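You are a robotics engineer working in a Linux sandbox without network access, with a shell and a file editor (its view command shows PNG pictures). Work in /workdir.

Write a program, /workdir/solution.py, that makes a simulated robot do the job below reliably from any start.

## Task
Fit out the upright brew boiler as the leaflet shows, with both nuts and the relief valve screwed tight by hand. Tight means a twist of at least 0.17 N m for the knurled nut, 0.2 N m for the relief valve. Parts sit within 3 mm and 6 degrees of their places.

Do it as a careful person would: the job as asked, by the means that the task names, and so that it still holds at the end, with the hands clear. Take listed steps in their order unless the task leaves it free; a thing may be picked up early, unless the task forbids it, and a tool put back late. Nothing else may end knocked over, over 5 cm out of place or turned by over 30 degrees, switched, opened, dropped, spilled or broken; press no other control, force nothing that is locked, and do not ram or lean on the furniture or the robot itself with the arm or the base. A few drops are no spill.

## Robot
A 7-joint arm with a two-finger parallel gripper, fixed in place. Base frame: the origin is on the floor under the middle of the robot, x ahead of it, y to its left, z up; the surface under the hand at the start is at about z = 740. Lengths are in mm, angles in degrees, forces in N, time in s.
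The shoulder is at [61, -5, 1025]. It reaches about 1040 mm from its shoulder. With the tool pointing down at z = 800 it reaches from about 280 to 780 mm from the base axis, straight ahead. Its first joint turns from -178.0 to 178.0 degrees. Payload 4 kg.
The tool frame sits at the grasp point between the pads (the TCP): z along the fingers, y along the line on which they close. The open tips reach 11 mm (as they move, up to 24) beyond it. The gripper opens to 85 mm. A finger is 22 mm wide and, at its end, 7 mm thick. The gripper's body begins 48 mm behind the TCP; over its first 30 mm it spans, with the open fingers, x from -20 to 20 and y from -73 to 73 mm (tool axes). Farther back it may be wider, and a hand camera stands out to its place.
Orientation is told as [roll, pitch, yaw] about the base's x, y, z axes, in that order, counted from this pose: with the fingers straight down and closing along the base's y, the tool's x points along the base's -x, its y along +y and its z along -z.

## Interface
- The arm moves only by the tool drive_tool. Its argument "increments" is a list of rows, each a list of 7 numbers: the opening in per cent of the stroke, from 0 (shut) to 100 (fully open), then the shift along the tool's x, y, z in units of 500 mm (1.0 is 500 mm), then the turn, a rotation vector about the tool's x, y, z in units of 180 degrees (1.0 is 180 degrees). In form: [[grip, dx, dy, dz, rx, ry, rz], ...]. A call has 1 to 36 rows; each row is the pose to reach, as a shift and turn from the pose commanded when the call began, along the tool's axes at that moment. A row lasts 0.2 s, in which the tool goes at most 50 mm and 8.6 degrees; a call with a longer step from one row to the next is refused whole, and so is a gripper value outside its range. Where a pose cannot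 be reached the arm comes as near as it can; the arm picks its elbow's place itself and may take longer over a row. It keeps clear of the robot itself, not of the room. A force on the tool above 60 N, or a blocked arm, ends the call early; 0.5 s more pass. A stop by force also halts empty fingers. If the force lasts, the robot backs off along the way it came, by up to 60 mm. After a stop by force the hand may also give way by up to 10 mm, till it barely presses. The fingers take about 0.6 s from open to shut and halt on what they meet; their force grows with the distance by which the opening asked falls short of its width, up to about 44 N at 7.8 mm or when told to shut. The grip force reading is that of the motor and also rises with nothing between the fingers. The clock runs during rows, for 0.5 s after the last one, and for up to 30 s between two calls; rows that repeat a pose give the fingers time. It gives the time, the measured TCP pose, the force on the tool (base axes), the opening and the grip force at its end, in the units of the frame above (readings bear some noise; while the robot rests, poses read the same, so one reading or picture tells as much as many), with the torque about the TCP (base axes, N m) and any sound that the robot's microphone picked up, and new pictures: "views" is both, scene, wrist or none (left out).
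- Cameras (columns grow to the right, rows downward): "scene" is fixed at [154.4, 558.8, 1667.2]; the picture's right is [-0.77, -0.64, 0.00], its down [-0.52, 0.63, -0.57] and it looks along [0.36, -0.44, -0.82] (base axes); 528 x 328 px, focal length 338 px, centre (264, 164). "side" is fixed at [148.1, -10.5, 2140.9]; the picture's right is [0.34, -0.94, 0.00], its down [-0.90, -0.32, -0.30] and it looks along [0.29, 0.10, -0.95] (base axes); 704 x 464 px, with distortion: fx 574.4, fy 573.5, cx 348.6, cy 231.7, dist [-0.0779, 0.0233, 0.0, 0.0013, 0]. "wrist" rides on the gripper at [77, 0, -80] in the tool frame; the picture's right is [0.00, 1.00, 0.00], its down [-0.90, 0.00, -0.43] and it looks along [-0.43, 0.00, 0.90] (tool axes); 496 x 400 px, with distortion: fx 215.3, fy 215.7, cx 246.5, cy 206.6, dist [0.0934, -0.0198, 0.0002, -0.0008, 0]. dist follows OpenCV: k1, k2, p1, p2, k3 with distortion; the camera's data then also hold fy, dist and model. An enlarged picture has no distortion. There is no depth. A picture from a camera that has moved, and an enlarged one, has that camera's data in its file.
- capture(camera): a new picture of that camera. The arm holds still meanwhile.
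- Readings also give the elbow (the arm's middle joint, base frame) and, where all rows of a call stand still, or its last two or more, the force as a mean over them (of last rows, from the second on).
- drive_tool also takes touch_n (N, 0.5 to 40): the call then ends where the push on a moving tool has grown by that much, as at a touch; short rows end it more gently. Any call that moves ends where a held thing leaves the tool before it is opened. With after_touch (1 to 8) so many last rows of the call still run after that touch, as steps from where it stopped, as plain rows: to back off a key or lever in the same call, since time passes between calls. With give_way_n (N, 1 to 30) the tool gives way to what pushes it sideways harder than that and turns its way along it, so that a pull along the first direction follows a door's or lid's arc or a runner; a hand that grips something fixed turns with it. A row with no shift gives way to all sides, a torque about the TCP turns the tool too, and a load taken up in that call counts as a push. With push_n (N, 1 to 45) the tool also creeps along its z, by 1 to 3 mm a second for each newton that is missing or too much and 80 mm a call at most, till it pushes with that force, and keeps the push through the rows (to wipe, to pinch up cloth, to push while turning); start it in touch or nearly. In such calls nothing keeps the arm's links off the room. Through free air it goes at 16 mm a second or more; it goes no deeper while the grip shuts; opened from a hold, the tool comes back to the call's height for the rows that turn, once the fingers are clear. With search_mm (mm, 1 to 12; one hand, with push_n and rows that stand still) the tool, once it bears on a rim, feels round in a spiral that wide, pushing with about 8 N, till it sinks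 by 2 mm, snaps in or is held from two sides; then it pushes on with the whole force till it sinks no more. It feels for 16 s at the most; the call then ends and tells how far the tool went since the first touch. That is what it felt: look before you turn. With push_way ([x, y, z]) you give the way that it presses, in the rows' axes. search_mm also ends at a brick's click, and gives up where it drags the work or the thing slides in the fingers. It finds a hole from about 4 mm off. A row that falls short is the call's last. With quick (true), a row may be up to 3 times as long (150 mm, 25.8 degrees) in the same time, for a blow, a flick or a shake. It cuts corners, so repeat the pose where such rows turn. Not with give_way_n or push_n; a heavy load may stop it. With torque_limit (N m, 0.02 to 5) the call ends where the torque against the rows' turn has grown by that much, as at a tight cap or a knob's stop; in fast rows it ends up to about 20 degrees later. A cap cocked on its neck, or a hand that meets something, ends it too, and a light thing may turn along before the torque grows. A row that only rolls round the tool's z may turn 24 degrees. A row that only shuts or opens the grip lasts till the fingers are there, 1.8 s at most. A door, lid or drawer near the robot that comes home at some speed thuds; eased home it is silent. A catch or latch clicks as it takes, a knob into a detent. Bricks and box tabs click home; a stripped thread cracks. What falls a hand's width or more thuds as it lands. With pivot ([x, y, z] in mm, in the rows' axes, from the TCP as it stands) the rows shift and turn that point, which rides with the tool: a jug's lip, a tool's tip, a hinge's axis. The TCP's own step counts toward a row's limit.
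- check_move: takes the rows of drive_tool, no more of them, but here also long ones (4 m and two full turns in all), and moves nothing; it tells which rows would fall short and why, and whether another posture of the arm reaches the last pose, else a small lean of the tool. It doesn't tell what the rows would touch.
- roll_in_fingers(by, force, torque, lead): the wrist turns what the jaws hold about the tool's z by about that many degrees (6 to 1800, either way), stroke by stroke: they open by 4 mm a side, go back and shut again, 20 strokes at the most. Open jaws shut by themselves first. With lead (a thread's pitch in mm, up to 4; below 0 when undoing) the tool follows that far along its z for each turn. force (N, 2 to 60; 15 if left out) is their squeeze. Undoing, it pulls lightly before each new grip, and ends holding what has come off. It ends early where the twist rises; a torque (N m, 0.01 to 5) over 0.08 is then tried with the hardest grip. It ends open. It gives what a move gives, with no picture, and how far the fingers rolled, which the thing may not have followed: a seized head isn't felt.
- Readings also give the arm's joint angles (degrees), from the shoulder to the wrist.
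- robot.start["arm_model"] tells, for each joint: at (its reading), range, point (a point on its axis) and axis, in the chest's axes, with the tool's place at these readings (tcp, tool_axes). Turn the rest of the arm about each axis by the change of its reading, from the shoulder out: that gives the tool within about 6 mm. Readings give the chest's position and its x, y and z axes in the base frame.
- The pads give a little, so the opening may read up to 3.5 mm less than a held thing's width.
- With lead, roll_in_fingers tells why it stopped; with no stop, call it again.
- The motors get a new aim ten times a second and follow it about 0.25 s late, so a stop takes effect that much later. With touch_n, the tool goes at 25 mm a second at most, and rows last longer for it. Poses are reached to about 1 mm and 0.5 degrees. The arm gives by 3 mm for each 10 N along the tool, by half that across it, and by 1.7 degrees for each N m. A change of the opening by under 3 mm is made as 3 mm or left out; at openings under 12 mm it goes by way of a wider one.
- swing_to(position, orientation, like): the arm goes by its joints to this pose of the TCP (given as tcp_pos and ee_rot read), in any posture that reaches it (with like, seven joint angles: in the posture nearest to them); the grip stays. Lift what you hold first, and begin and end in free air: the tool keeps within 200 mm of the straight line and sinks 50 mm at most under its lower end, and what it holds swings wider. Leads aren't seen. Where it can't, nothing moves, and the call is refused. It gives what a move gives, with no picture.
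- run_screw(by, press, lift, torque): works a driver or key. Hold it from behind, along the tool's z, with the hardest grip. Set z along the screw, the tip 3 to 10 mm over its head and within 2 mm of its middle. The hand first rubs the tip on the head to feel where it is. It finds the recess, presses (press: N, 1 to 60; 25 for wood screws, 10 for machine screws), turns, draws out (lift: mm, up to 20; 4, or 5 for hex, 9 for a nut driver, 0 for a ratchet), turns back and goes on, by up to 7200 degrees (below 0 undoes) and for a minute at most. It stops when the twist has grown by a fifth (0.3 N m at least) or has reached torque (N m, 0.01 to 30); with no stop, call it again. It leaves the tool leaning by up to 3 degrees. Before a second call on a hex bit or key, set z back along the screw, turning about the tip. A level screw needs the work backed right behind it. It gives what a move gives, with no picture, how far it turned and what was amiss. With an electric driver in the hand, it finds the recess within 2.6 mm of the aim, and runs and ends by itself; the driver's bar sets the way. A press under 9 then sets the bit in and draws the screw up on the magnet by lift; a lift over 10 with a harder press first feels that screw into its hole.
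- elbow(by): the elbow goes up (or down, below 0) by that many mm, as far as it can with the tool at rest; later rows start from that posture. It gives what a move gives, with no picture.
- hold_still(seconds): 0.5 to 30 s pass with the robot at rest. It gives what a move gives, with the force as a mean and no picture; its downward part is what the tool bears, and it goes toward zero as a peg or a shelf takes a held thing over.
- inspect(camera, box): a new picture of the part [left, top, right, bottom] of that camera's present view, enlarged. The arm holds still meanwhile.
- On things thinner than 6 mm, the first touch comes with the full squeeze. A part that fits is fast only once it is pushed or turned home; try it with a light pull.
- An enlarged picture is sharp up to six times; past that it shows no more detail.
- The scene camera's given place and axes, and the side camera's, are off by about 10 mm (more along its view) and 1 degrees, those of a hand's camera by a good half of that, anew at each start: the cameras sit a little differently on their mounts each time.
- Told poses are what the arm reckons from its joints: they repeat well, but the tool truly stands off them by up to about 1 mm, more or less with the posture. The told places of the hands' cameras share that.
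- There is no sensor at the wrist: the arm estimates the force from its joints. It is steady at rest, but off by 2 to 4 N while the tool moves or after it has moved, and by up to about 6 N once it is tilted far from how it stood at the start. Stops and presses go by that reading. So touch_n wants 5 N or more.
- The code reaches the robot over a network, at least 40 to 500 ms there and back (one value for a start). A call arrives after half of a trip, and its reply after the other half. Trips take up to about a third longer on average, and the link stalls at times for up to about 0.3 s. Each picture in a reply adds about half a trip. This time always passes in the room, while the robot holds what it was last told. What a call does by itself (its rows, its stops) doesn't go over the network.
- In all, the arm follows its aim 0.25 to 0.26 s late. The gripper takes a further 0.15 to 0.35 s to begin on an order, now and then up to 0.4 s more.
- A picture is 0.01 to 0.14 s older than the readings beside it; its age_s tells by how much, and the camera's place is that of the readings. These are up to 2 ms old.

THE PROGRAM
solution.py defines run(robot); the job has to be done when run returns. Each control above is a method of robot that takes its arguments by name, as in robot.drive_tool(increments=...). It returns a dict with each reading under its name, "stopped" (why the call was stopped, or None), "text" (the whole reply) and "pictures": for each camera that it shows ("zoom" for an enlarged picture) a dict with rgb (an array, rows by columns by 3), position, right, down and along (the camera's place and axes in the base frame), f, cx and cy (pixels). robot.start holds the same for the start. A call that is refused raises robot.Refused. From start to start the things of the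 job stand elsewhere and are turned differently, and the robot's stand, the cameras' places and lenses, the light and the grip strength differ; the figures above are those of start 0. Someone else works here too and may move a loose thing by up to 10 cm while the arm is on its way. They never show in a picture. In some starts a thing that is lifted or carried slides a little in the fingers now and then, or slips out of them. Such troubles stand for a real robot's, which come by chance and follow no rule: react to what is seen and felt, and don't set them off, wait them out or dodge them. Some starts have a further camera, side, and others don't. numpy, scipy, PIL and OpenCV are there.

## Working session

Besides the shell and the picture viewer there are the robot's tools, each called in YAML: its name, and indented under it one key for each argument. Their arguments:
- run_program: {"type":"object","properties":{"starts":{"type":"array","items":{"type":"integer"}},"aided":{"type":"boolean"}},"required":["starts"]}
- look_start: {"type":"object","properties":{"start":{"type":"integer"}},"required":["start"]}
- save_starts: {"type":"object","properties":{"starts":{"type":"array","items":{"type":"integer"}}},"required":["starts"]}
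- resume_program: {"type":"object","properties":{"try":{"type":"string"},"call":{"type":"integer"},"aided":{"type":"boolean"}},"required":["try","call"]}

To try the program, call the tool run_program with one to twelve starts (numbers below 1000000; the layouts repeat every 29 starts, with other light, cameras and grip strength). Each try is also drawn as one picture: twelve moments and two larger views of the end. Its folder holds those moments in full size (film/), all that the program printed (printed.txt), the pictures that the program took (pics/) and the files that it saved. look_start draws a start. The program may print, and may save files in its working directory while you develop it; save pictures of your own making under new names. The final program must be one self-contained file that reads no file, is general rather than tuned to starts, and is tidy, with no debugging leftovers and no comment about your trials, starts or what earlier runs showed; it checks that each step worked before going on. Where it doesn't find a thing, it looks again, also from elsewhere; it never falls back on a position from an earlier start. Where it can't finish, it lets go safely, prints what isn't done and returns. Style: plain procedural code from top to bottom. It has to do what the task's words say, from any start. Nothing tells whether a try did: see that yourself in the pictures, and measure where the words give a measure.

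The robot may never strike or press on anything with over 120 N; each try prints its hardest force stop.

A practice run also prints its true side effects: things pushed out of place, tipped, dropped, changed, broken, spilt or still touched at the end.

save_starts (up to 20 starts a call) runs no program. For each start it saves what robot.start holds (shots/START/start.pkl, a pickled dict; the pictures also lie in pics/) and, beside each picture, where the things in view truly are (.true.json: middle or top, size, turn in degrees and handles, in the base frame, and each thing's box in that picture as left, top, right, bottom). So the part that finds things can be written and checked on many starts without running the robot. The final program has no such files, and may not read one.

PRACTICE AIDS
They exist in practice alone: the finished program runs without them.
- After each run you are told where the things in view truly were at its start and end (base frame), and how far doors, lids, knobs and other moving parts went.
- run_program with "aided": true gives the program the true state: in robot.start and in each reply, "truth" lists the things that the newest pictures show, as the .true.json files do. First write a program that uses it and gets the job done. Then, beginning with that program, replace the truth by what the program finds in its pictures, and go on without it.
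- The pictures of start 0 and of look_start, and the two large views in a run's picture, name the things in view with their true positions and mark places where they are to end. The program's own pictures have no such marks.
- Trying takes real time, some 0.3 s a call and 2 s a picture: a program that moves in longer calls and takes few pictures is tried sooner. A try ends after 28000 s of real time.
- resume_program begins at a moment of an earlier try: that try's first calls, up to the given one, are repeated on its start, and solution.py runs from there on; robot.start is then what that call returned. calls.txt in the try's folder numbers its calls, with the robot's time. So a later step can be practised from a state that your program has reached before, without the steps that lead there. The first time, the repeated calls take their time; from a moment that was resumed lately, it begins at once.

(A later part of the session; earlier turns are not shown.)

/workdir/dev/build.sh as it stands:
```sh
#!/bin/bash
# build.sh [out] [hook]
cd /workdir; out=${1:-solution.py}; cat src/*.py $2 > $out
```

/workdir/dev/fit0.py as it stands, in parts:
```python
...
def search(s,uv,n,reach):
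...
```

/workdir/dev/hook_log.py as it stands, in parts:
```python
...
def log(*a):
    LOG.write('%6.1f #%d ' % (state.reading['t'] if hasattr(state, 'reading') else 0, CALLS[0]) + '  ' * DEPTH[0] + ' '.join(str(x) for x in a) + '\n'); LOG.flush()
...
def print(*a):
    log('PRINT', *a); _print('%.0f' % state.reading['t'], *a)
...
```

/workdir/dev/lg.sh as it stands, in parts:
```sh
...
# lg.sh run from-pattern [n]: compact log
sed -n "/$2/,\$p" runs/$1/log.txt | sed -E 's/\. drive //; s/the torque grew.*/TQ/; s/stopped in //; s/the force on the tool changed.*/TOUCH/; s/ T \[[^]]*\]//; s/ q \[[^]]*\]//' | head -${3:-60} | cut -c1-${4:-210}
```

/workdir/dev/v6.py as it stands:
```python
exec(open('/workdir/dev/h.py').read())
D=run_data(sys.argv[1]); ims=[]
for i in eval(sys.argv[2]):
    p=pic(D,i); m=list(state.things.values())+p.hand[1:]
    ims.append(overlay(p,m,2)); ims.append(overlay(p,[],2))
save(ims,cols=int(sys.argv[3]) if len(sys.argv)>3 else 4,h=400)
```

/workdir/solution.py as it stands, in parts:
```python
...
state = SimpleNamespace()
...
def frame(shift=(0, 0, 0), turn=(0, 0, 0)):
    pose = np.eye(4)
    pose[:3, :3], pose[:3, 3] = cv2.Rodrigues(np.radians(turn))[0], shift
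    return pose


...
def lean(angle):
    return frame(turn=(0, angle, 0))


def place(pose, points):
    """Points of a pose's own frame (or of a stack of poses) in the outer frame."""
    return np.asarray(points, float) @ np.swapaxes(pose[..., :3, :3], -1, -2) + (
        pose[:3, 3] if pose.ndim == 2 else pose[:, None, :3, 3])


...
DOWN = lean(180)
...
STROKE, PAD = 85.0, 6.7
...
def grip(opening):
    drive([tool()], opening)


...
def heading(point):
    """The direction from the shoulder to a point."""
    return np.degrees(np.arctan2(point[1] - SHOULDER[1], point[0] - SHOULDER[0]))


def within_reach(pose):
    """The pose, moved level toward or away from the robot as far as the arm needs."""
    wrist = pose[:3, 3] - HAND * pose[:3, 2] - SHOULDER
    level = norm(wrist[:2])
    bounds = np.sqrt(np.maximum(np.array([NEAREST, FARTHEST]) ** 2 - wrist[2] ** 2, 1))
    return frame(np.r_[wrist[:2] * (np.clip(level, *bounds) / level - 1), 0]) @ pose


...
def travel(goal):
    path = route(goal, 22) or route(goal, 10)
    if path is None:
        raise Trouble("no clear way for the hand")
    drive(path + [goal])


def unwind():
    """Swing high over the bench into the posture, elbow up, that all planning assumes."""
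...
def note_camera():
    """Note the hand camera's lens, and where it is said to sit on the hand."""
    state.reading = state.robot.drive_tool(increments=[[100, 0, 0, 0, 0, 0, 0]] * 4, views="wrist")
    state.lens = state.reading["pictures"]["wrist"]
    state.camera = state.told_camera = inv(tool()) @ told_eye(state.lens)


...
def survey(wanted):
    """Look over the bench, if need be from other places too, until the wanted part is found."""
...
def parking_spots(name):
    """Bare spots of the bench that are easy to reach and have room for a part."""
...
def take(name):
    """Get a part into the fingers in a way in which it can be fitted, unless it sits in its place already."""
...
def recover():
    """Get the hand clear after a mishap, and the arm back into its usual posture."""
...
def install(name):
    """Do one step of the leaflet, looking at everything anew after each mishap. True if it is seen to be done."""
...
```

```bash
cd /workdir; grep -h "PRINT" runs/01[2-9]*/log.txt runs/02*/log.txt | grep Trouble | sed -E 's/^.*PRINT //' | sort | uniq -c | sort -rn | head -30; grep -H "held moved" runs/01[5-9]*/log.txt | awk '{print}' | python3 -c "
import sys,re
for l in sys.stdin:
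    m=re.search(r'held moved (\w+) \[([^]]*)\] \[([^]]*)\]',l); a=[float(x) for x in m[2].split()]; b=[float(x) for x in m[3].split()]
    if max(map(abs,a))>2 or max(map(abs,b))>5 or m[1]!='True': print(l.strip()[:220])
" | head -30
cat > dev/e5.py <<'E'

def drop(name, where, h, tilt=0):
    take(name)
    g = frame(where + (0, 0, h), (0, 0, heading(where) + 270)) @ DOWN @ lean(tilt)
    travel(within_reach(g)); state.held = None; grip(state.width + 25); log('DROPPED', name)
    state.robot.hold_still(seconds=1); recover()
def _run(robot):
    vars(state).update(robot=robot, reading=robot.start, calibrated=False, cast=None, opening=STROKE, held=None, width=0, things={}, fitted={})
    unwind(); note_camera(); survey('gasket')
    drop('gasket', parking_spots('gasket')[0], 70); print('gasket', install('gasket'))
    print('element', install('heating element'))
    drop('thermostat probe', parking_spots('gasket')[0], 130, 15); print('probe', install('thermostat probe'))
    drop('copper washer', parking_spots('gasket')[0], 80); print('washer', install('copper washer'))
    drop('first nut', place(state.things['boiler'][1], (22, 40, 120)), 75); print('nut', install('first nut'))
E
cat dev/hook_log.py dev/e5.py > tmp/hk.py; dev/build.sh solution.py tmp/hk.py
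```

```text
     25 Trouble with the first nut: the first nut does not get tight.
     18 Trouble with the second nut: a pose was out of reach.
     18 Trouble with the first nut: a pose was out of reach.
      9 Trouble with the heating element: the fingers did not close on the heating element.
      9 Trouble in clearing the hand: a pose was out of reach.
      6 Trouble with the thermostat probe: a pose was out of reach.
      6 Trouble with the second nut: a move was refused: row 1 steps farther than a row can; nothing moved.
      6 Trouble with the first nut: a move was refused: row 1 steps farther than a row can; nothing moved.
      4 Trouble with the relief valve: a move was refused: row 1 steps farther than a row can; nothing moved.
      4 Trouble with the copper washer: there is no place to set the copper washer down.
      3 Trouble with the second nut: the second nut does not get tight.
      2 Trouble with the second nut: the fingers did not close on the second nut.
      2 Trouble with the relief valve: there is no place to set the relief valve down.
      2 Trouble with the relief valve: the relief valve is not seen in its place.
      2 Trouble with the relief valve: the fingers met something on the way to the relief valve.
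      2 Trouble with the gasket: the gasket was not found.
      2 Trouble with the first nut: the fingers did not close on the first nut.
      2 Trouble with the copper washer: the boiler is no longer where it was.
      1 Trouble with the second nut: the second nut is no longer where it was.
      1 Trouble with the relief valve: the relief valve would not stand up.
      1 Trouble with the relief valve: the part left the fingers.
      1 Trouble with the relief valve: stopped in row 9: the held thing left the tool; the commanded pose is now the measured one.
      1 Trouble with the relief valve: stopped in row 6: the held thing left the tool; the commanded pose is now the measured one.
      1 Trouble with the heating element: the part left the fingers.
      1 Trouble with the heating element: the heating element did not come to stand.
      1 Trouble with the heating element: no clear way for the hand.
      1 Trouble with the first nut: the part left the fingers.
runs/015_start15/log.txt: 360.7 #151     held moved True [ 0.1 -0.3  3.2] [0. 0. 0.] world [527.7  70.6 966.6] yaw -49.8 tilt 0.4 truth [([576.0, 82.0, 887.0], 130.0, 0), ([527.0, 70.0, 967.0], -173.0, 1)]
runs/015_start19/log.txt: 977.0 #329     held moved True [-1.   0.6  2.4] [-0.2 -0.1  0.3] world [671.6 103.4 966.3] yaw 36.7 tilt 0.3 truth [([672.0, 104.0, 967.0], 97.0, 0)]
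runs/015_start9/log.txt:1096.0 #394       held moved True [-0.  -0.2  2.9] [ 0.   0.1 -0.3] world [ 589.2 -230.5  793.7] yaw 42.3 tilt 94.1 truth [([589.0, -230.0, 795.0], 102.0, 93)]
runs/018_start0/log.txt: 168.1 #88     held moved True [-0.  -0.5  0.3] [  0.   0. -10.] world [637.5 102.8 992. ] yaw 31.2 tilt 0.4 truth [([637.0, 103.0, 992.0], 77.0, 1), ([393.0, 314.0, 746.0], 101.0, 0)]
runs/018_start15/log.txt: 183.1 #93     held moved True [0.1 0.1 0.3] [ 0.  -0.1 10. ] world [498.   68.  981.1] yaw -60.0 tilt 0.5 truth [([498.0, 68.0, 981.0], 52.0, 1), ([473.0, 261.0, 752.0], 47.0, 37)]
runs/018_start15/log.txt: 763.2 #239     held moved True [0.5 0.1 4.8] [-0.1 -0.  -0. ] world [537.3 105.8 972.1] yaw -50.2 tilt 0.3 truth [([537.0, 105.0, 973.0], 10.0, 1)]
runs/018_start4/log.txt: 107.7 #54     held moved True [-0.5  0.3  0.4] [ -0.  -19.9   0.1] world [ 472.2  216.4 1018.8] yaw 32.5 tilt 20.1 truth [([473.0, 217.0, 1020.0], 34.0, 17)]
runs/018_start6/log.txt: 158.4 #90     held moved True [ 0.  -0.   0.3] [-0.  0. 10.] world [712.8  90.4 993. ] yaw -7.9 tilt 0.1 truth [([495.0, 295.0, 754.0], -177.0, 0), ([712.0, 91.0, 993.0], -30.0, 0)]
runs/018_start9/log.txt: 804.8 #247       held moved True [-0.9  0.2  2.8] [0.  0.2 0.9] world [535.3 -66.7 772. ] yaw 51.2 tilt 93.1 truth [([536.0, -67.0, 774.0], 80.0, 92)]
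```

run_program:
  starts: [2,7,10,13]
  aided: true

```text
start 2: the program ran to its end; ended at 880 s after 476 calls; force stops 0; side effects: none; picture: runs/022_start2/film.png
truly, at the start (base frame, mm): upright brew boiler middle [566.0, 125.0, 816.0], turned 131.0 degrees; flange gasket middle [609.0, 423.0, 757.0], turned -90.0 degrees; coiled heating element middle [587.0, -252.0, 790.0], turned 119.0 degrees; thermostat probe middle [584.0, -92.0, 787.0], turned -75.0 degrees; copper washer middle [605.0, 338.0, 757.0], turned -90.0 degrees; knurled nut middle [391.0, 293.0, 746.0], turned -10.0 degrees; knurled nut middle [541.0, 320.0, 754.0], turned -4.0 degrees; relief valve middle [332.0, -68.0, 752.0], turned -64.0 degrees; kitting board middle [554.0, -152.0, 790.0], turned -75.0 degrees; leaflet middle [799.0, 46.0, 873.0], turned -88.0 degrees
truly, at the end (base frame, mm): upright brew boiler middle [566.0, 125.0, 816.0], turned 131.0 degrees; flange gasket middle [580.0, 109.0, 867.0], turned 131.0 degrees; coiled heating element middle [581.0, 109.0, 833.0], turned 131.0 degrees; thermostat probe middle [449.0, 8.0, 747.0], turned 2.0 degrees; copper washer middle [401.0, -340.0, 741.0], turned -122.0 degrees; knurled nut middle [315.0, 282.0, 746.0], turned -7.0 degrees; knurled nut middle [541.0, 320.0, 754.0], turned -4.0 degrees; relief valve middle [332.0, -68.0, 752.0], turned -64.0 degrees; kitting board middle [564.0, 378.0, 748.0], turned -90.0 degrees
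180 gasket True
216 element True
280 Trouble with the thermostat probe: the thermostat probe cannot be grasped as it lies.
328 Trouble with the thermostat probe: the thermostat probe cannot be grasped as it lies.
378 Trouble with the thermostat probe: the thermostat probe cannot be grasped as it lies.
426 Trouble with the thermostat probe: the thermostat probe cannot be grasped as it lies.
475 Trouble with the thermostat probe: the thermostat probe cannot be grasped as it lies.
524 Trouble with the thermostat probe: the thermostat probe cannot be grasped as it lies.
524 probe False
606 Trouble with the copper washer: the copper washer cannot be grasped as it lies.
658 Trouble with the copper washer: the copper washer cannot be grasped as it lies.
709 Trouble with the copper washer: the copper washer cannot be grasped as it lies.
761 Trouble with the copper washer: the copper washer cannot be grasped as it lies.
812 Trouble with the copper washer: the copper washer cannot be grasped as it lies.
862 Trouble with the copper washer: the copper washer cannot be grasped as it lies.
862 washer False
Traceback (most recent call last):
  File "solution.py", line 1606, in run
    try: _run(_Robot(robot))
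         ~~~~^^^^^^^^^^^^^^^
  File "solution.py", line 1624, in _run
    drop('first nut', place(state.things['boiler'][1], (22, 40, 120)), 75); print('nut', install('first nut'))
    ~~~~^^^^^^^^^^^^^^^^^^^^^^^^^^^^^^^^^^^^^^^^^^^^^^^^^^^^^^^^^^^^^^^^^^
  File "solution.py", line 1613, in drop
    take(name)
    ~~~~^^^^^^
  File "solution.py", line 1568, in g
    try: r = f(*a, **k)
             ~^^^^^^^^^
  File "solution.py", line 1336, in take
    pick(name, plan)
    ~~~~^^^^^^^^^^^^
  File "solution.py", line 1568, in g
    try: r = f(*a, **k)
             ~^^^^^^^^^
  File "solution.py", line 1264, in pick
    raise Trouble(f"the fingers did not close on the {name}")
<run_path>.Trouble: the fingers did not close on the first nut

start 7: the program ran to its end; ended at 96 s after 45 calls; force stops 0; side effects: none; picture: runs/022_start7/film.png
truly, at the start (base frame, mm): upright brew boiler middle [532.0, 48.0, 816.0], turned 13.0 degrees; flange gasket middle [538.0, 323.0, 757.0], turned -73.0 degrees; coiled heating element middle [642.0, -220.0, 790.0], turned -60.0 degrees; thermostat probe middle [566.0, -215.0, 787.0], turned -98.0 degrees; copper washer middle [560.0, 240.0, 757.0], turned -73.0 degrees; knurled nut middle [445.0, 203.0, 754.0], turned -15.0 degrees; knurled nut middle [593.0, 206.0, 754.0], turned -45.0 degrees; relief valve middle [508.0, -162.0, 758.0], turned -26.0 degrees; kitting board middle [509.0, 267.0, 748.0], turned -73.0 degrees
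truly, at the end (base frame, mm): upright brew boiler middle [532.0, 48.0, 816.0], turned 13.0 degrees; flange gasket middle [394.0, -372.0, 741.0], turned -38.0 degrees; coiled heating element middle [642.0, -220.0, 790.0], turned -60.0 degrees; thermostat probe middle [566.0, -215.0, 787.0], turned -98.0 degrees; copper washer middle [560.0, 240.0, 757.0], turned -73.0 degrees; knurled nut middle [445.0, 203.0, 754.0], turned -15.0 degrees; knurled nut middle [593.0, 206.0, 754.0], turned -45.0 degrees; relief valve middle [508.0, -162.0, 758.0], turned -26.0 degrees; kitting board middle [514.0, -258.0, 790.0], turned -98.0 degrees
Traceback (most recent call last):
  File "solution.py", line 1606, in run
    try: _run(_Robot(robot))
         ~~~~^^^^^^^^^^^^^^^
  File "solution.py", line 1620, in _run
    drop('gasket', parking_spots('gasket')[0], 70); print('gasket', install('gasket'))
    ~~~~^^^^^^^^^^^^^^^^^^^^^^^^^^^^^^^^^^^^^^^^^^
  File "solution.py", line 1615, in drop
    travel(within_reach(g)); state.held = None; grip(state.width + 25); log('DROPPED', name)
    ~~~~~~^^^^^^^^^^^^^^^^^
  File "solution.py", line 489, in travel
    drive(path + [goal])
    ~~~~~^^^^^^^^^^^^^^^
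  File "solution.py", line 381, in drive
    raise Trouble("the part left the fingers")
<run_path>.Trouble: the part left the fingers

start 10: the program ran to its end; ended at 1492 s after 788 calls; force stops 0; side effects: none; picture: runs/022_start10/film.png
truly, at the start (base frame, mm): upright brew boiler middle [615.0, 193.0, 816.0], turned 84.0 degrees; flange gasket middle [663.0, 448.0, 757.0], turned -103.0 degrees; coiled heating element middle [528.0, 51.0, 762.0], turned -26.0 degrees; thermostat probe middle [624.0, -82.0, 787.0], turned -101.0 degrees; copper washer middle [641.0, 365.0, 757.0], turned -103.0 degrees; knurled nut middle [392.0, 372.0, 746.0], turned 76.0 degrees; knurled nut middle [431.0, 268.0, 746.0], turned -77.0 degrees; relief valve middle [498.0, -185.0, 760.0], turned -123.0 degrees
truly, at the end (base frame, mm): upright brew boiler middle [615.0, 193.0, 816.0], turned 84.0 degrees; flange gasket middle [613.0, 170.0, 867.0], turned 84.0 degrees; coiled heating element middle [613.0, 171.0, 833.0], turned -96.0 degrees; thermostat probe middle [461.0, -184.0, 751.0], turned 7.0 degrees; copper washer middle [444.0, -321.0, 741.0], turned -115.0 degrees; knurled nut middle [436.0, 325.0, 753.0], turned 110.0 degrees; knurled nut middle [579.0, 221.0, 866.0], turned 63.0 degrees; relief valve middle [498.0, -185.0, 760.0], turned -123.0 degrees; kitting board middle [610.0, 414.0, 748.0], turned -103.0 degrees; leaflet middle [858.0, 245.0, 873.0], turned -96.0 degrees
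189 gasket True
230 Trouble with the heating element: the heating element is no longer where it was.
310 Trouble with the heating element: the heating element is no longer where it was.
422 element True
533 Trouble with the thermostat probe: the thermostat probe is no longer where it was.
584 Trouble with the thermostat probe: the thermostat probe cannot be grasped as it lies.
630 Trouble with the thermostat probe: the thermostat probe cannot be grasped as it lies.
676 Trouble with the thermostat probe: the thermostat probe cannot be grasped as it lies.
722 Trouble with the thermostat probe: the thermostat probe cannot be grasped as it lies.
768 Trouble with the thermostat probe: the thermostat probe cannot be grasped as it lies.
768 probe False
854 Trouble with the copper washer: the copper washer cannot be grasped as it lies.
904 Trouble with the copper washer: the copper washer cannot be grasped as it lies.
965 Trouble with the copper washer: the fingers did not close on the copper washer.
1013 Trouble with the copper washer: the copper washer cannot be grasped as it lies.
1062 Trouble with the copper washer: the copper washer cannot be grasped as it lies.
1112 Trouble with the copper washer: the copper washer cannot be grasped as it lies.
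1112 washer False
1198 Trouble with the first nut: the part left the fingers.
1252 Trouble with the first nut: the first nut cannot be grasped as it lies.
1311 Trouble with the first nut: the first nut cannot be grasped as it lies.
1370 Trouble with the first nut: the first nut cannot be grasped as it lies.
1431 Trouble with the first nut: the first nut cannot be grasped as it lies.
1491 Trouble with the first nut: the first nut cannot be grasped as it lies.
1491 nut False

start 13: the program ran to its end; ended at 98 s after 42 calls; force stops 0; side effects: wb gasket is still touched; picture: runs/022_start13/film.png
truly, at the start (base frame, mm): upright brew boiler middle [616.0, -14.0, 816.0], turned 22.0 degrees; flange gasket middle [627.0, 291.0, 757.0], turned -59.0 degrees; coiled heating element middle [666.0, -372.0, 790.0], turned 152.0 degrees; thermostat probe middle [649.0, -215.0, 787.0], turned -109.0 degrees; copper washer middle [668.0, 216.0, 757.0], turned -59.0 degrees; knurled nut middle [436.0, 173.0, 746.0], turned -93.0 degrees; knurled nut middle [587.0, 143.0, 754.0], turned -5.0 degrees; relief valve middle [518.0, -243.0, 760.0], turned -10.0 degrees; kitting board middle [612.0, 230.0, 748.0], turned -59.0 degrees
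truly, at the end (base frame, mm): upright brew boiler middle [616.0, -14.0, 816.0], turned 22.0 degrees; flange gasket middle [626.0, 293.0, 759.0], turned -59.0 degrees; coiled heating element middle [666.0, -372.0, 790.0], turned 152.0 degrees; thermostat probe middle [649.0, -215.0, 787.0], turned -109.0 degrees; copper washer middle [668.0, 216.0, 757.0], turned -59.0 degrees; knurled nut middle [436.0, 173.0, 746.0], turned -93.0 degrees; knurled nut middle [587.0, 143.0, 754.0], turned -5.0 degrees; relief valve middle [518.0, -243.0, 760.0], turned -10.0 degrees; kitting board middle [612.0, 230.0, 748.0], turned -59.0 degrees; leaflet middle [909.0, -18.0, 873.0], turned -89.0 degrees
Traceback (most recent call last):
  File "solution.py", line 1606, in run
    try: _run(_Robot(robot))
         ~~~~^^^^^^^^^^^^^^^
  File "solution.py", line 1620, in _run
    drop('gasket', parking_spots('gasket')[0], 70); print('gasket', install('gasket'))
    ~~~~^^^^^^^^^^^^^^^^^^^^^^^^^^^^^^^^^^^^^^^^^^
  File "solution.py", line 1613, in drop
    take(name)
    ~~~~^^^^^^
  File "solution.py", line 1568, in g
    try: r = f(*a, **k)
             ~^^^^^^^^^
  File "solution.py", line 1336, in take
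    pick(name, plan)
    ~~~~^^^^^^^^^^^^
  File "solution.py", line 1568, in g
    try: r = f(*a, **k)
             ~^^^^^^^^^
  File "solution.py", line 1264, in pick
    raise Trouble(f"the fingers did not close on the {name}")
<run_path>.Trouble: the fingers did not close on the gasket
```

```bash
cd /workdir; F='s/\. drive //; s/stopped in //; s/the force on the tool changed.*/TOUCH/; s/ T \[[^]]*\]//; s/ q \[[^]]*\]//; s/ +/ /g'
echo == 2; sed -n '/DROPPED gasket/,/PRINT gasket/p' runs/022_start2/log.txt | grep -E "locate gas|plan_grasp|pick|touch_n|g=51|held|PRINT" | sed -E "$F" | cut -c1-200
sed -n '/DROPPED thermo/,$p' runs/022_start2/log.txt | grep -E "locate (thermo|copper)|plan_grasp" | sed -E "$F" | cut -c1-200 | awk 'NR<7||(NR>24&&NR<36)'
echo == 10;  sed -n '/PRINT gasket/,$p' runs/022_start10/log.txt | grep -E "locate (heat)|PRINT.*elem" | sed -E "$F" | cut -c1-200 | head -12
sed -n '/DROPPED thermo/,$p' runs/022_start10/log.txt | grep -E "locate (thermo)|plan_grasp therm" | sed -E "$F" | cut -c1-200 | head -8
sed -n '/DROPPED copper/,/PRINT washer/p' runs/022_start10/log.txt | grep -E "locate (copper)|plan_grasp|touch_n|g=21|PRINT" | sed -E "$F" | cut -c1-200 | head -20
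echo == 13; sed -n '/> take gasket/,$p' runs/022_start13/log.txt | sed -E "$F" | cut -c1-200 | head -18
echo == 7; sed -n '/> pick gasket/,$p' runs/022_start7/log.txt | sed -E "$F" | cut -c1-200 | head -9
```

```text
== 2
 131.0 #71 < locate gasket [ 430. -366.9 741.1] yaw 141.3 tilt 0.0 sure 0.84 truth [([430.0, -366.0, 741.0], -39.0, 0)] cpu 1.3
 131.0 #71 < plan_grasp NONE cpu 0.6
 150.6 #75 < locate gasket [ 429.8 -366.7 741.4] yaw 141.1 tilt 0.0 sure 0.75 truth [([430.0, -366.0, 741.0], -39.0, 0)] cpu 0.2
 150.6 #75 < plan_grasp gasket parking None slant 0 goal [ 429.8 -366.7 760.7] spare 7 flat 1 cpu 0.2
 150.6 #75 > pick gasket
 157.1 #79 n=12 g=61.0 {'touch_n': 8} -> [429.8, -367.1, 758.5] [0.0, 0.1, 51.2] gap 61.7 F [1.0, 0.9, 4.0] 
 160.1 #80 n=1 g=51.0 -> [430.2, -367.6, 760.1] [0.0, 0.0, 51.1] gap 53.9 F [1.2, 1.2, 6.6] 
 161.3 #81 n=3 g=51.0 -> [430.0, -366.8, 790.8] [0.0, 0.0, 51.2] gap 53.9 F [-0.7, -0.7, -1.4] 
 162.4 #82 n=25 g=51.0 -> [507.5, 71.6, 1002.4] [-0.5, 0.1, -139.0] gap 53.9 F [-1.3, 0.5, -2.2] 
 168.1 #84 held moved True [-0.4 -0.3 1.9] [ 0. 0.1 -0.2] world [506.8 71.2 983.4] yaw -49.0 tilt 0.5 truth [([507.0, 71.0, 984.0], 131.0, 0)]
 168.1 #85 n=5 g=51.0 -> [581.6, 108.4, 918.0] [0.1, 0.0, -139.2] gap 53.9 F [-0.2, -1.0, -1.1] 
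 170.5 #86 n=2 g=51.0 -> [580.8, 109.0, 919.0] [0.1, 0.0, -139.2] gap 53.9 F [-0.3, -0.7, -0.8] 
 171.5 #87 n=17 g=51.0 {'touch_n': 6} -> [580.5, 108.4, 898.4] [-0.3, 0.2, -139.1] gap 53.9 F [0.2, 0.5, -1.3] row 11: TOUCH
 179.6 #93 PRINT gasket True
 263.6 #151 < locate thermostat probe [448.8 6.8 746.4] yaw -58.7 tilt 87.0 sure 0.64 truth [([449.0, 8.0, 747.0], 2.0, 89)] cpu 1.7
 263.6 #151 < locate copper washer [605.2 336.6 755.2] yaw 6.5 tilt 0.0 sure 0.88 truth [([605.0, 338.0, 757.0], -90.0, 0)] cpu 0.6
 263.6 #151 < plan_grasp NONE cpu 0.2
 280.2 #155 < locate thermostat probe [449. 7. 746.6] yaw -58.4 tilt 88.2 sure 0.62 truth [([449.0, 8.0, 747.0], 2.0, 89)] cpu 0.8
 280.2 #155 < plan_grasp NONE cpu 0.2
 310.4 #178 < locate thermostat probe [448.7 7. 746.7] yaw -54.9 tilt 87.9 sure 0.65 truth [([449.0, 8.0, 747.0], 2.0, 89)] cpu 1.8
 475.1 #263 < plan_grasp NONE cpu 0.2
 505.5 #286 < locate thermostat probe [448.5 6.7 746.3] yaw -59.3 tilt 86.0 sure 0.65 truth [([449.0, 8.0, 747.0], 2.0, 89)] cpu 1.8
 505.5 #286 < locate copper washer [605.2 336.6 754.7] yaw 5.3 tilt 0.0 sure 0.90 truth [([605.0, 338.0, 757.0], -90.0, 0)] cpu 0.8
 505.5 #286 < plan_grasp NONE cpu 0.2
 524.2 #290 < locate thermostat probe [448.8 7.1 746.5] yaw -60.2 tilt 87.3 sure 0.62 truth [([449.0, 8.0, 747.0], 2.0, 89)] cpu 0.9
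 524.2 #290 < plan_grasp NONE cpu 0.2
 524.2 #290 < plan_grasp copper washer parking None slant 0 goal [605.1 336.7 775.5] spare 12 flat 0 cpu 0.2
 531.9 #294 < locate copper washer [605.1 337.6 756.6] yaw 124.3 tilt 6.4 sure 0.66 truth [([605.0, 338.0, 757.0], -90.0, 0)] cpu 0.2
 531.9 #294 < plan_grasp copper washer parking None slant 6 goal [603.3 339. 777.2] spare 12 flat 0 cpu 0.2
 587.9 #328 < locate thermostat probe [448.8 6.9 746.4] yaw -117.2 tilt 87.1 sure 0.65 truth [([449.0, 8.0, 747.0], 2.0, 89)] cpu 1.7
 587.9 #328 < locate copper washer [ 401.2 -340.9 740.6] yaw 95.0 tilt 0.0 sure 0.56 truth [([401.0, -340.0, 741.0], -122.0, 0)] cpu 0.5
== 10
 194.8 #98 < locate heating element [528.6 54.4 762.1] yaw 107.8 tilt 82.8 sure 0.56 truth [([528.0, 51.0, 762.0], -26.0, 83)] cpu 0.7
 229.9 #118 < locate heating element [ 593.2 -320.4 791.8] yaw 121.8 tilt 0.0 sure 0.17 truth [([597.0, -310.0, 762.0], 171.0, 83)] cpu 0.5
 229.9 #118 PRINT Trouble with the heating element: the heating element is no longer where it was.
 262.6 #141 < locate heating element [ 600.4 -308.7 762.2] yaw 39.6 tilt 82.6 sure 0.53 truth [([597.0, -310.0, 762.0], 171.0, 83)] cpu 2.4
 279.0 #145 < locate heating element [ 599.8 -308.2 762.2] yaw 37.2 tilt 82.9 sure 0.57 truth [([597.0, -310.0, 762.0], 171.0, 83)] cpu 0.7
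 309.6 #163 < locate heating element [ 459. -303.9 793.1] yaw 26.8 tilt 8.0 sure 0.14 truth [([476.0, -290.0, 762.0], -91.0, 83)] cpu 0.6
 309.6 #163 PRINT Trouble with the heating element: the heating element is no longer where it was.
 343.4 #186 < locate heating element [ 479.3 -288.6 762.2] yaw 43.5 tilt 82.9 sure 0.57 truth [([476.0, -290.0, 762.0], -91.0, 83)] cpu 2.6
 361.4 #190 < locate heating element [ 479.6 -288.4 762.2] yaw 42.7 tilt 83.0 sure 0.57 truth [([476.0, -290.0, 762.0], -91.0, 83)] cpu 0.6
 393.8 #210 < locate heating element [461.1 79.7 794. ] yaw 101.5 tilt 0.0 sure 0.67 truth [([461.0, 80.0, 790.0], -79.0, 0)] cpu 0.6
 422.0 #227 PRINT element True
 481.4 #265 < locate thermostat probe [460.7 74. 745.7] yaw -105.9 tilt 83.0 sure 0.64 truth [([461.0, 75.0, 747.0], 10.0, 89)] cpu 1.5
 481.4 #265 < plan_grasp thermostat probe parking tilt 0 slant 23 goal [467.8 41.8 767.3] spare 12 flat 0 cpu 0.2
 499.5 #269 < locate thermostat probe [461.5 73.7 746.8] yaw -107.3 tilt 82.4 sure 0.54 truth [([461.0, 75.0, 747.0], 10.0, 89)] cpu 0.7
 499.5 #269 < plan_grasp thermostat probe parking tilt 0 slant 22 goal [468.2 41.7 768.8] spare 12 flat 0 cpu 0.2
 527.1 #284 < plan_grasp thermostat probe parking None slant 0 goal [ 448.7 -304.4 815.7] spare 12 flat 0 cpu 0.2
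 533.2 #288 < locate thermostat probe [ 448.9 -304.1 774.8] yaw -20.2 tilt 0.0 sure 0.00 truth [([461.0, -184.0, 751.0], 7.0, 98)] cpu 0.6
 569.5 #311 < locate thermostat probe [ 461.2 -184.4 748.6] yaw -60.2 tilt 93.1 sure 0.63 truth [([461.0, -184.0, 751.0], 7.0, 98)] cpu 0.8
 583.9 #315 < locate thermostat probe [ 461.1 -184.3 749.6] yaw -55.3 tilt 95.0 sure 0.64 truth [([461.0, -184.0, 751.0], 7.0, 98)] cpu 0.6
 837.3 #462 < locate copper washer [ 446.7 -317.5 740.6] yaw -8.6 tilt 0.0 sure 0.54 truth [([447.0, -316.0, 741.0], -114.0, 0)] cpu 0.7
 837.3 #462 < plan_grasp NONE cpu 2.0
 853.6 #466 < locate copper washer [ 446.6 -316.7 740.6] yaw -12.9 tilt 0.0 sure 0.75 truth [([447.0, -316.0, 741.0], -114.0, 0)] cpu 0.2
 853.6 #466 < plan_grasp NONE cpu 2.0
 853.6 #466 PRINT Trouble with the copper washer: the copper washer cannot be grasped as it lies.
 887.7 #489 < locate copper washer [ 446.6 -317.5 740.6] yaw 0.3 tilt 0.0 sure 0.53 truth [([447.0, -316.0, 741.0], -114.0, 0)] cpu 0.7
 887.7 #489 < plan_grasp NONE cpu 2.1
 904.0 #493 < locate copper washer [ 446.5 -316.8 740.6] yaw -2.3 tilt 0.0 sure 0.75 truth [([447.0, -316.0, 741.0], -114.0, 0)] cpu 0.2
 904.0 #493 < plan_grasp NONE cpu 2.0
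 904.0 #493 PRINT Trouble with the copper washer: the copper washer cannot be grasped as it lies.
 938.0 #516 < locate copper washer [ 446.6 -317.5 740.6] yaw 7.6 tilt 0.0 sure 0.54 truth [([447.0, -316.0, 741.0], -114.0, 0)] cpu 0.6
 938.0 #516 < plan_grasp NONE cpu 2.0
 954.4 #520 < locate copper washer [ 446.8 -316.7 740.8] yaw 9.3 tilt 0.0 sure 0.76 truth [([447.0, -316.0, 741.0], -114.0, 0)] cpu 0.2
 954.4 #520 < plan_grasp copper washer parking None slant 0 goal [ 446.7 -316.6 764.1] spare 7 flat 1 cpu 0.8
 959.4 #524 n=12 g=31.0 {'touch_n': 8} -> [446.8, -316.5, 763.8] [0.1, 0.0, 144.2] gap 30.7 F [2.7, 3.1, 1.1] row 12: TOUCH
 962.6 #525 n=1 g=21.0 -> [447.8, -316.6, 765.8] [0.2, 0.3, 144.3] gap 21.3 F [0.0, 0.8, 4.2] 
 964.6 #525 PRINT Trouble with the copper washer: the fingers did not close on the copper washer.
 997.0 #548 < locate copper washer [ 443.8 -322.5 740.6] yaw 5.6 tilt 0.0 sure 0.50 truth [([444.0, -321.0, 741.0], -115.0, 0)] cpu 0.6
 997.0 #548 < plan_grasp NONE cpu 2.0
1013.3 #552 < locate copper washer [ 443.6 -321.9 740.7] yaw -80.9 tilt 0.0 sure 0.76 truth [([444.0, -321.0, 741.0], -115.0, 0)] cpu 0.2
== 13
 65.2 #33 > take gasket
 65.2 #33 < plan_grasp gasket parking None slant 0 goal [627. 291.8 775.7] spare 12 flat 0 cpu 0.1
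 65.2 #34 n=13 g=55.0 -> [550.4, 246.8, 893.5] [-0.2, 0.1, -149.5] gap 55.2 F [0.7, -1.5, -1.5] 
 86.9 #35 snap 15
 86.9 #36 n=4 g=55.0 -> [627.1, 291.7, 892.0] [0.2, 0.1, -149.4] gap 55.2 F [1.1, -2.6, -1.9] 
 89.1 #37 snap 16
 89.1 #37 < locate gasket [627.6 292.1 759.1] yaw 120.7 tilt 4.6 sure 0.69 truth [([627.0, 291.0, 757.0], -59.0, 0)] cpu 0.2
 89.1 #37 < plan_grasp gasket parking None slant 5 goal [628.4 291. 775.7] spare 12 flat 0 cpu 0.1
 89.1 #37 > pick gasket
 89.1 #38 n=1 g=66.0 -> [626.9, 291.5, 892.5] [0.2, 0.2, -149.4] gap 66.0 F [1.3, -2.4, -1.7] 
 91.2 #39 n=3 g=66.0 -> [630.1, 288.3, 819.2] [-4.9, -0.6, -149.4] gap 66.0 F [0.6, -2.5, -0.3] 
 92.7 #40 n=3 g=66.0 -> [629.2, 290.0, 793.5] [-4.6, -1.0, -148.8] gap 66.0 F [0.6, -3.3, -0.8] 
 94.2 #41 n=5 g=66.0 {'touch_n': 8} -> [629.0, 290.9, 775.2] [-4.5, -0.3, -149.3] gap 66.0 F [2.0, -0.8, 0.2] 
 96.1 #42 n=1 g=51.0 -> [629.0, 290.9, 775.6] [-4.5, -0.3, -149.3] gap 51.1 F [1.8, -0.8, 0.5] 
 97.6 #42 Traceback (most recent call last):
 File "solution.py", line 1606, in run
 try: _run(_Robot(robot))
 ~~~~^^^^^^^^^^^^^^^
== 7
 79.6 #37 > pick gasket
 79.6 #38 n=1 g=66.0 -> [539.4, 322.5, 887.9] [-0.1, 0.0, -163.3] gap 66.0 F [0.2, -0.5, -0.8] 
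 81.0 #39 n=3 g=66.0 -> [538.5, 323.6, 818.9] [-0.1, 0.0, -163.3] gap 66.0 F [0.3, 0.1, 0.1] 
 82.2 #40 n=3 g=66.0 -> [539.7, 323.4, 791.9] [-0.1, 0.0, -163.3] gap 66.3 F [0.0, -1.3, -0.3] 
 83.5 #41 n=2 g=66.0 -> [539.6, 323.3, 792.9] [-0.1, 0.0, -162.8] gap 66.3 F [0.2, -0.7, -0.1] 
 84.5 #42 n=5 g=66.0 {'touch_n': 8} -> [538.5, 323.4, 774.5] [0.2, 0.1, -163.2] gap 66.0 F [0.1, -1.4, -0.9] 
 86.0 #43 n=1 g=51.0 -> [538.6, 323.6, 774.8] [0.2, 0.1, -163.2] gap 54.1 F [0.0, -1.2, -0.7] 
 87.4 #44 n=3 g=51.0 -> [538.9, 323.9, 809.5] [0.2, 0.1, -163.2] gap 54.1 F [1.3, -0.8, -1.5] 
 88.5 #45 n=36 g=51.0 -> [446.2, -435.1, 926.1] [-0.2, 0.1, -138.6] gap 50.2 F [-0.2, -1.6, -0.1] row 33: the held thing left the tool; the commanded pose is now the measured one 
```

```bash
cd /workdir; F='s/\. drive //; s/stopped in //; s/the force on the tool changed.*/TOUCH/; s/ T \[[^]]*\]//; s/ q \[[^]]*\]//; s/ +/ /g'
sed -n '/PRINT gasket/,/PRINT element/p' runs/022_start10/log.txt | awk '/> pick/{f=1} /< plan_grasp/{if(f)print; f=0} f' | sed -E "$F" | cut -c1-200 | head -60
sed -n '/DROPPED first/,$p' runs/022_start10/log.txt | grep -E "locate (first)|plan_grasp|touch_n|g=0|PRINT" | sed -E "$F" | cut -c1-220 | head -20
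```

```text
 194.8 #98 > pick heating element
 194.8 #99 n=1 g=44.5 -> [412.1, 140.0, 869.4] [-4.6, 32.3, 92.8] gap 44.7 F [2.4, -0.2, 2.4] 
 197.0 #100 n=7 g=44.5 -> [523.3, 74.7, 813.3] [-3.9, 32.6, 93.6] gap 44.7 F [1.4, -0.1, 0.7] 
 199.1 #101 n=4 g=44.5 -> [526.9, 56.7, 786.1] [-3.9, 32.6, 93.6] gap 44.7 F [1.7, -0.4, 1.6] 
 200.5 #102 n=5 g=44.5 {'touch_n': 8} -> [529.1, 46.5, 769.9] [-3.9, 32.6, 93.6] gap 44.7 F [1.0, -1.7, 1.3] 
 202.1 #103 n=1 g=0.0 -> [529.0, 47.2, 769.4] [-4.0, 32.9, 93.5] gap 31.7 F [1.1, -0.9, 2.5] 
 203.9 #104 n=3 g=0.0 -> [528.5, 46.4, 804.9] [-4.0, 33.0, 93.5] gap 31.7 F [2.1, -0.9, -2.8] 
 205.1 #104 > park heating element
 205.1 #105 snap 35
 205.1 #105 held moved True [0. 0.2 0. ] [ 0.1 -0. -0.2] world [527.9 54.2 797. ] yaw 107.9 tilt 83.2 truth [([528.0, 51.0, 797.0], -25.0, 83)]
 205.1 #106 n=36 g=0.0 -> [590.7, -322.1, 805.9] [0.4, -50.1, 44.2] gap 31.7 F [0.1, 1.8, -2.5] 
 213.8 #107 n=1 g=0.0 -> [589.6, -321.3, 807.7] [0.5, -50.1, 44.2] gap 31.7 F [1.3, -0.1, -3.6] 
 214.6 #108 snap 36
 214.6 #108 held moved False [0. 0. 0.] [ 0. -0. 0.] world [ 595.7 -315. 814.5] yaw 59.6 tilt 0.1 truth [([603.0, -308.0, 808.0], -119.0, 31)]
 214.6 #109 n=2 g=0.0 -> [590.7, -323.1, 795.2] [0.4, -50.1, 44.2] gap 31.7 F [-0.3, 0.9, -3.1] 
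 216.2 #110 n=2 g=0.0 -> [589.6, -322.1, 795.2] [0.4, -50.1, 44.2] gap 31.7 F [1.4, 2.0, -4.0] 
 217.2 #111 n=11 g=0.0 {'touch_n': 6} -> [589.6, -322.2, 789.6] [0.4, -50.1, 44.2] gap 31.7 F [0.0, 0.6, -2.0] row 6: TOUCH
 219.1 #112 n=1 g=39.7 -> [589.7, -322.2, 789.8] [-0.3, -49.8, 44.7] gap 40.3 F [1.0, 0.7, 1.1] 
 220.3 #113 n=1 g=55.7 -> [589.6, -322.1, 789.8] [-0.3, -49.8, 44.7] gap 56.4 F [0.9, 0.6, 1.1] 
 221.5 #114 n=4 g=55.7 -> [564.5, -346.4, 819.2] [-0.3, -49.8, 44.7] gap 56.4 F [0.6, -1.9, 1.2] 
 223.1 #114 < plan_grasp heating element parking None slant 0 goal [ 595.7 -316. 846.1] spare 12 flat 0 cpu 0.1
 279.0 #145 > pick heating element
 279.0 #146 n=1 g=44.5 -> [631.3, -250.9, 886.2] [6.9, 32.1, 53.1] gap 45.2 F [0.7, -0.9, 0.1] 
 281.4 #147 n=4 g=44.5 -> [616.1, -294.9, 813.6] [4.4, 32.8, 51.3] gap 45.2 F [0.4, 0.7, 0.6] 
 282.9 #148 n=4 g=44.5 -> [602.0, -306.9, 786.0] [4.4, 32.8, 51.3] gap 45.2 F [1.1, -1.0, -0.9] 
 284.3 #149 n=5 g=44.5 {'touch_n': 8} -> [595.7, -314.2, 770.2] [4.4, 32.8, 51.4] gap 45.2 F [-0.9, 0.1, 1.6] 
 285.9 #150 n=1 g=0.0 -> [595.9, -314.3, 771.2] [4.5, 32.9, 51.7] gap 31.7 F [-0.8, 0.1, 4.5] 
 287.8 #151 n=3 g=0.0 -> [595.4, -313.5, 804.6] [4.5, 32.9, 51.7] gap 31.7 F [0.1, -0.7, -5.3] 
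 289.1 #151 > park heating element
 289.1 #152 snap 51
 289.1 #152 held moved True [0.3 0.1 0.3] [ 0.1 0. -0.1] world [ 599.2 -307.8 796.5] yaw 37.6 tilt 83.0 truth [([597.0, -310.0, 795.0], 171.0, 83)]
 289.1 #153 n=26 g=0.0 -> [437.6, -309.8, 808.5] [-0.1, -49.9, 36.6] gap 31.7 F [-0.7, 0.6, -2.8] 
 295.6 #154 snap 52
 295.6 #154 held moved False [0. 0. 0.] [ 0. -0. -0.] world [ 444.6 -304.2 814.3] yaw 21.4 tilt 0.2 truth [([449.0, -301.0, 811.0], -159.0, 13)]
 295.6 #155 n=2 g=0.0 -> [436.7, -309.3, 796.5] [0.4, -50.4, 36.3] gap 31.7 F [0.6, 1.2, -2.1] 
 297.2 #156 n=11 g=0.0 {'touch_n': 6} -> [436.7, -310.4, 789.2] [0.4, -50.2, 36.8] gap 31.7 F [1.4, 0.6, -2.6] row 8: TOUCH
 299.4 #157 n=1 g=39.7 -> [437.0, -310.0, 789.4] [-0.4, -50.0, 37.4] gap 40.3 F [-1.2, 0.9, 0.1] 
 300.6 #158 n=1 g=55.7 -> [436.9, -310.0, 789.3] [-0.4, -50.0, 37.4] gap 56.4 F [-1.2, 1.0, 0.0] 
 301.9 #159 n=4 g=55.7 -> [408.6, -330.7, 819.0] [-0.2, -50.0, 37.2] gap 56.4 F [0.0, -0.3, 0.9] 
 303.3 #159 < plan_grasp heating element parking None slant 0 goal [ 443.6 -305. 844.7] spare 12 flat 0 cpu 0.1
 361.4 #190 > pick heating element
 361.4 #191 n=1 g=44.5 -> [544.5, -244.0, 886.1] [-2.7, 32.8, 29.4] gap 45.2 F [1.3, -1.6, 0.1] 
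 363.9 #192 n=4 g=44.5 -> [496.7, -274.8, 814.4] [-4.3, 32.9, 28.5] gap 45.2 F [0.3, -0.3, -0.5] 
 365.3 #193 n=4 g=44.5 -> [480.4, -285.4, 785.4] [-4.3, 33.0, 28.6] gap 45.2 F [-1.0, 0.4, -0.1] 
 366.8 #194 n=2 g=44.5 -> [481.8, -285.8, 786.4] [-4.0, 32.8, 28.4] gap 45.2 F [1.0, -0.6, 1.6] 
 367.8 #195 n=2 g=44.5 -> [480.9, -285.8, 785.1] [-4.0, 32.8, 28.4] gap 45.2 F [0.9, 0.4, -0.2] 
 368.8 #196 n=5 g=44.5 {'touch_n': 8} -> [472.7, -292.4, 770.6] [-4.5, 33.0, 28.7] gap 45.2 F [0.3, 0.6, 1.2] 
 370.4 #197 n=1 g=0.0 -> [472.6, -292.5, 770.8] [-4.5, 33.0, 28.6] gap 31.7 F [0.1, 0.0, 2.0] 
 371.8 #198 n=3 g=0.0 -> [472.1, -292.3, 805.5] [-4.4, 33.1, 28.6] gap 31.7 F [1.3, 0.7, -4.3] 
 373.1 #198 > park heating element
 373.1 #199 snap 67
 373.1 #199 held moved False [0. 0. 0.] [-0. -0. -0.] world [ 479. -288.3 797.1] yaw 42.6 tilt 83.1 truth [([477.0, -290.0, 796.0], -90.0, 83)]
 373.1 #200 n=24 g=0.0 -> [460.7, 71.4, 807.2] [-1.1, -49.8, 86.8] gap 31.7 F [-0.4, 0.7, -5.5] 
 379.2 #201 snap 68
 379.2 #201 held moved False [0. 0. 0.] [-0. -0. -0.] world [460.8 80.7 814.1] yaw 101.2 tilt 0.3 truth [([461.0, 80.0, 811.0], -79.0, 1)]
 379.2 #202 n=2 g=0.0 -> [460.2, 70.3, 794.9] [0.0, -49.9, 86.1] gap 31.7 F [0.6, 1.5, -5.3] 
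 380.8 #203 n=10 g=0.0 {'touch_n': 6} -> [460.1, 70.4, 786.4] [-0.7, -50.1, 86.7] gap 31.7 F [-1.9, 1.8, -4.4] row 7: TOUCH
 382.8 #204 n=1 g=39.7 -> [460.1, 70.4, 786.5] [-0.8, -50.1, 86.7] gap 40.0 F [-1.8, 1.9, -0.6] 
 384.2 #205 n=1 g=55.7 -> [460.1, 70.4, 786.4] [-0.7, -50.1, 86.7] gap 56.4 F [-1.8, 1.9, -0.5] 
 385.5 #206 n=4 g=55.7 -> [457.7, 34.6, 816.8] [-0.8, -50.0, 86.7] gap 56.4 F [-1.0, 2.2, 1.5] 
1171.0 #642 < locate first nut [392.6 370.7 746. ] yaw -4.4 tilt 0.0 sure 0.85 truth [([392.0, 372.0, 746.0], 76.0, 0), ([579.0, 221.0, 866.0], 63.0, 0)] cpu 0.7
1171.0 #642 < locate first nut [579.5 221.1 865.5] yaw 16.6 tilt 0.0 sure 0.63 truth [([392.0, 372.0, 746.0], 76.0, 0), ([579.0, 221.0, 866.0], 63.0, 0)] cpu 0.6
1171.0 #642 < plan_grasp first nut parking None slant 0 goal [392.5 370.8 765.8] spare 12 flat 0 cpu 0.1
1188.4 #646 < locate first nut [392.3 371.3 746.2] yaw -10.6 tilt 0.0 sure 0.63 truth [([392.0, 372.0, 746.0], 76.0, 0), ([579.0, 221.0, 866.0], 63.0, 0)] cpu 0.2
1188.4 #646 < plan_grasp first nut parking None slant 0 goal [392.2 371.4 766.1] spare 12 flat 0 cpu 0.2
1192.4 #650 n=5 g=36.0 {'touch_n': 8} -> [392.5, 371.4, 765.5] [0.2, 0.2, 109.5] gap 36.4 F [2.1, -0.5, 0.4] 
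1194.1 #651 n=1 g=0.0 -> [392.5, 371.4, 765.9] [0.1, 0.1, 109.5] gap 24.7 F [2.4, 0.1, 1.2] 
1195.3 #652 n=3 g=0.0 -> [392.8, 371.2, 801.2] [0.1, 0.1, 109.5] gap 24.7 F [1.3, 0.5, -1.0] 
1196.5 #653 n=14 g=0.0 -> [432.4, 296.5, 866.4] [1.8, -0.2, 140.2] gap 0.0 F [0.8, -0.5, -1.0] row 5: the held thing left the tool; the commanded pose is now the measured one 
1198.1 #653 PRINT Trouble with the first nut: the part left the fingers.
1230.8 #676 < locate first nut [436.1 324.3 752. ] yaw -153.8 tilt 88.5 sure 0.68 truth [([436.0, 325.0, 753.0], 110.0, 90), ([579.0, 221.0, 866.0], 63.0, 0)] cpu 0.8
1230.8 #676 < locate first nut [579.3 220.9 865.6] yaw -27.1 tilt 0.0 sure 0.61 truth [([436.0, 325.0, 753.0], 110.0, 90), ([579.0, 221.0, 866.0], 63.0, 0)] cpu 0.6
1230.8 #676 < plan_grasp NONE cpu 5.1
1252.3 #680 < locate first nut [436.2 324. 752.1] yaw 24.1 tilt 89.6 sure 0.56 truth [([436.0, 325.0, 753.0], 110.0, 90), ([579.0, 221.0, 866.0], 63.0, 0)] cpu 0.3
1252.3 #680 < plan_grasp NONE cpu 5.2
1252.3 #680 PRINT Trouble with the first nut: the first nut cannot be grasped as it lies.
1289.0 #703 < locate first nut [435.9 324. 752. ] yaw -157.2 tilt 88.5 sure 0.68 truth [([436.0, 325.0, 753.0], 110.0, 90), ([579.0, 221.0, 866.0], 63.0, 0)] cpu 0.8
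1289.0 #703 < locate first nut [579.3 221. 865.5] yaw 6.9 tilt 0.0 sure 0.61 truth [([436.0, 325.0, 753.0], 110.0, 90), ([579.0, 221.0, 866.0], 63.0, 0)] cpu 0.6
1289.0 #703 < plan_grasp NONE cpu 5.4
1310.7 #707 < locate first nut [436.4 325. 752.1] yaw 21.3 tilt 87.8 sure 0.53 truth [([436.0, 325.0, 753.0], 110.0, 90), ([579.0, 221.0, 866.0], 63.0, 0)] cpu 0.3
```

```bash
cd /workdir; python3 dev/v6.py 022_start10 "[35,36,52,67,68]" 4
```

```text
(no output)
```

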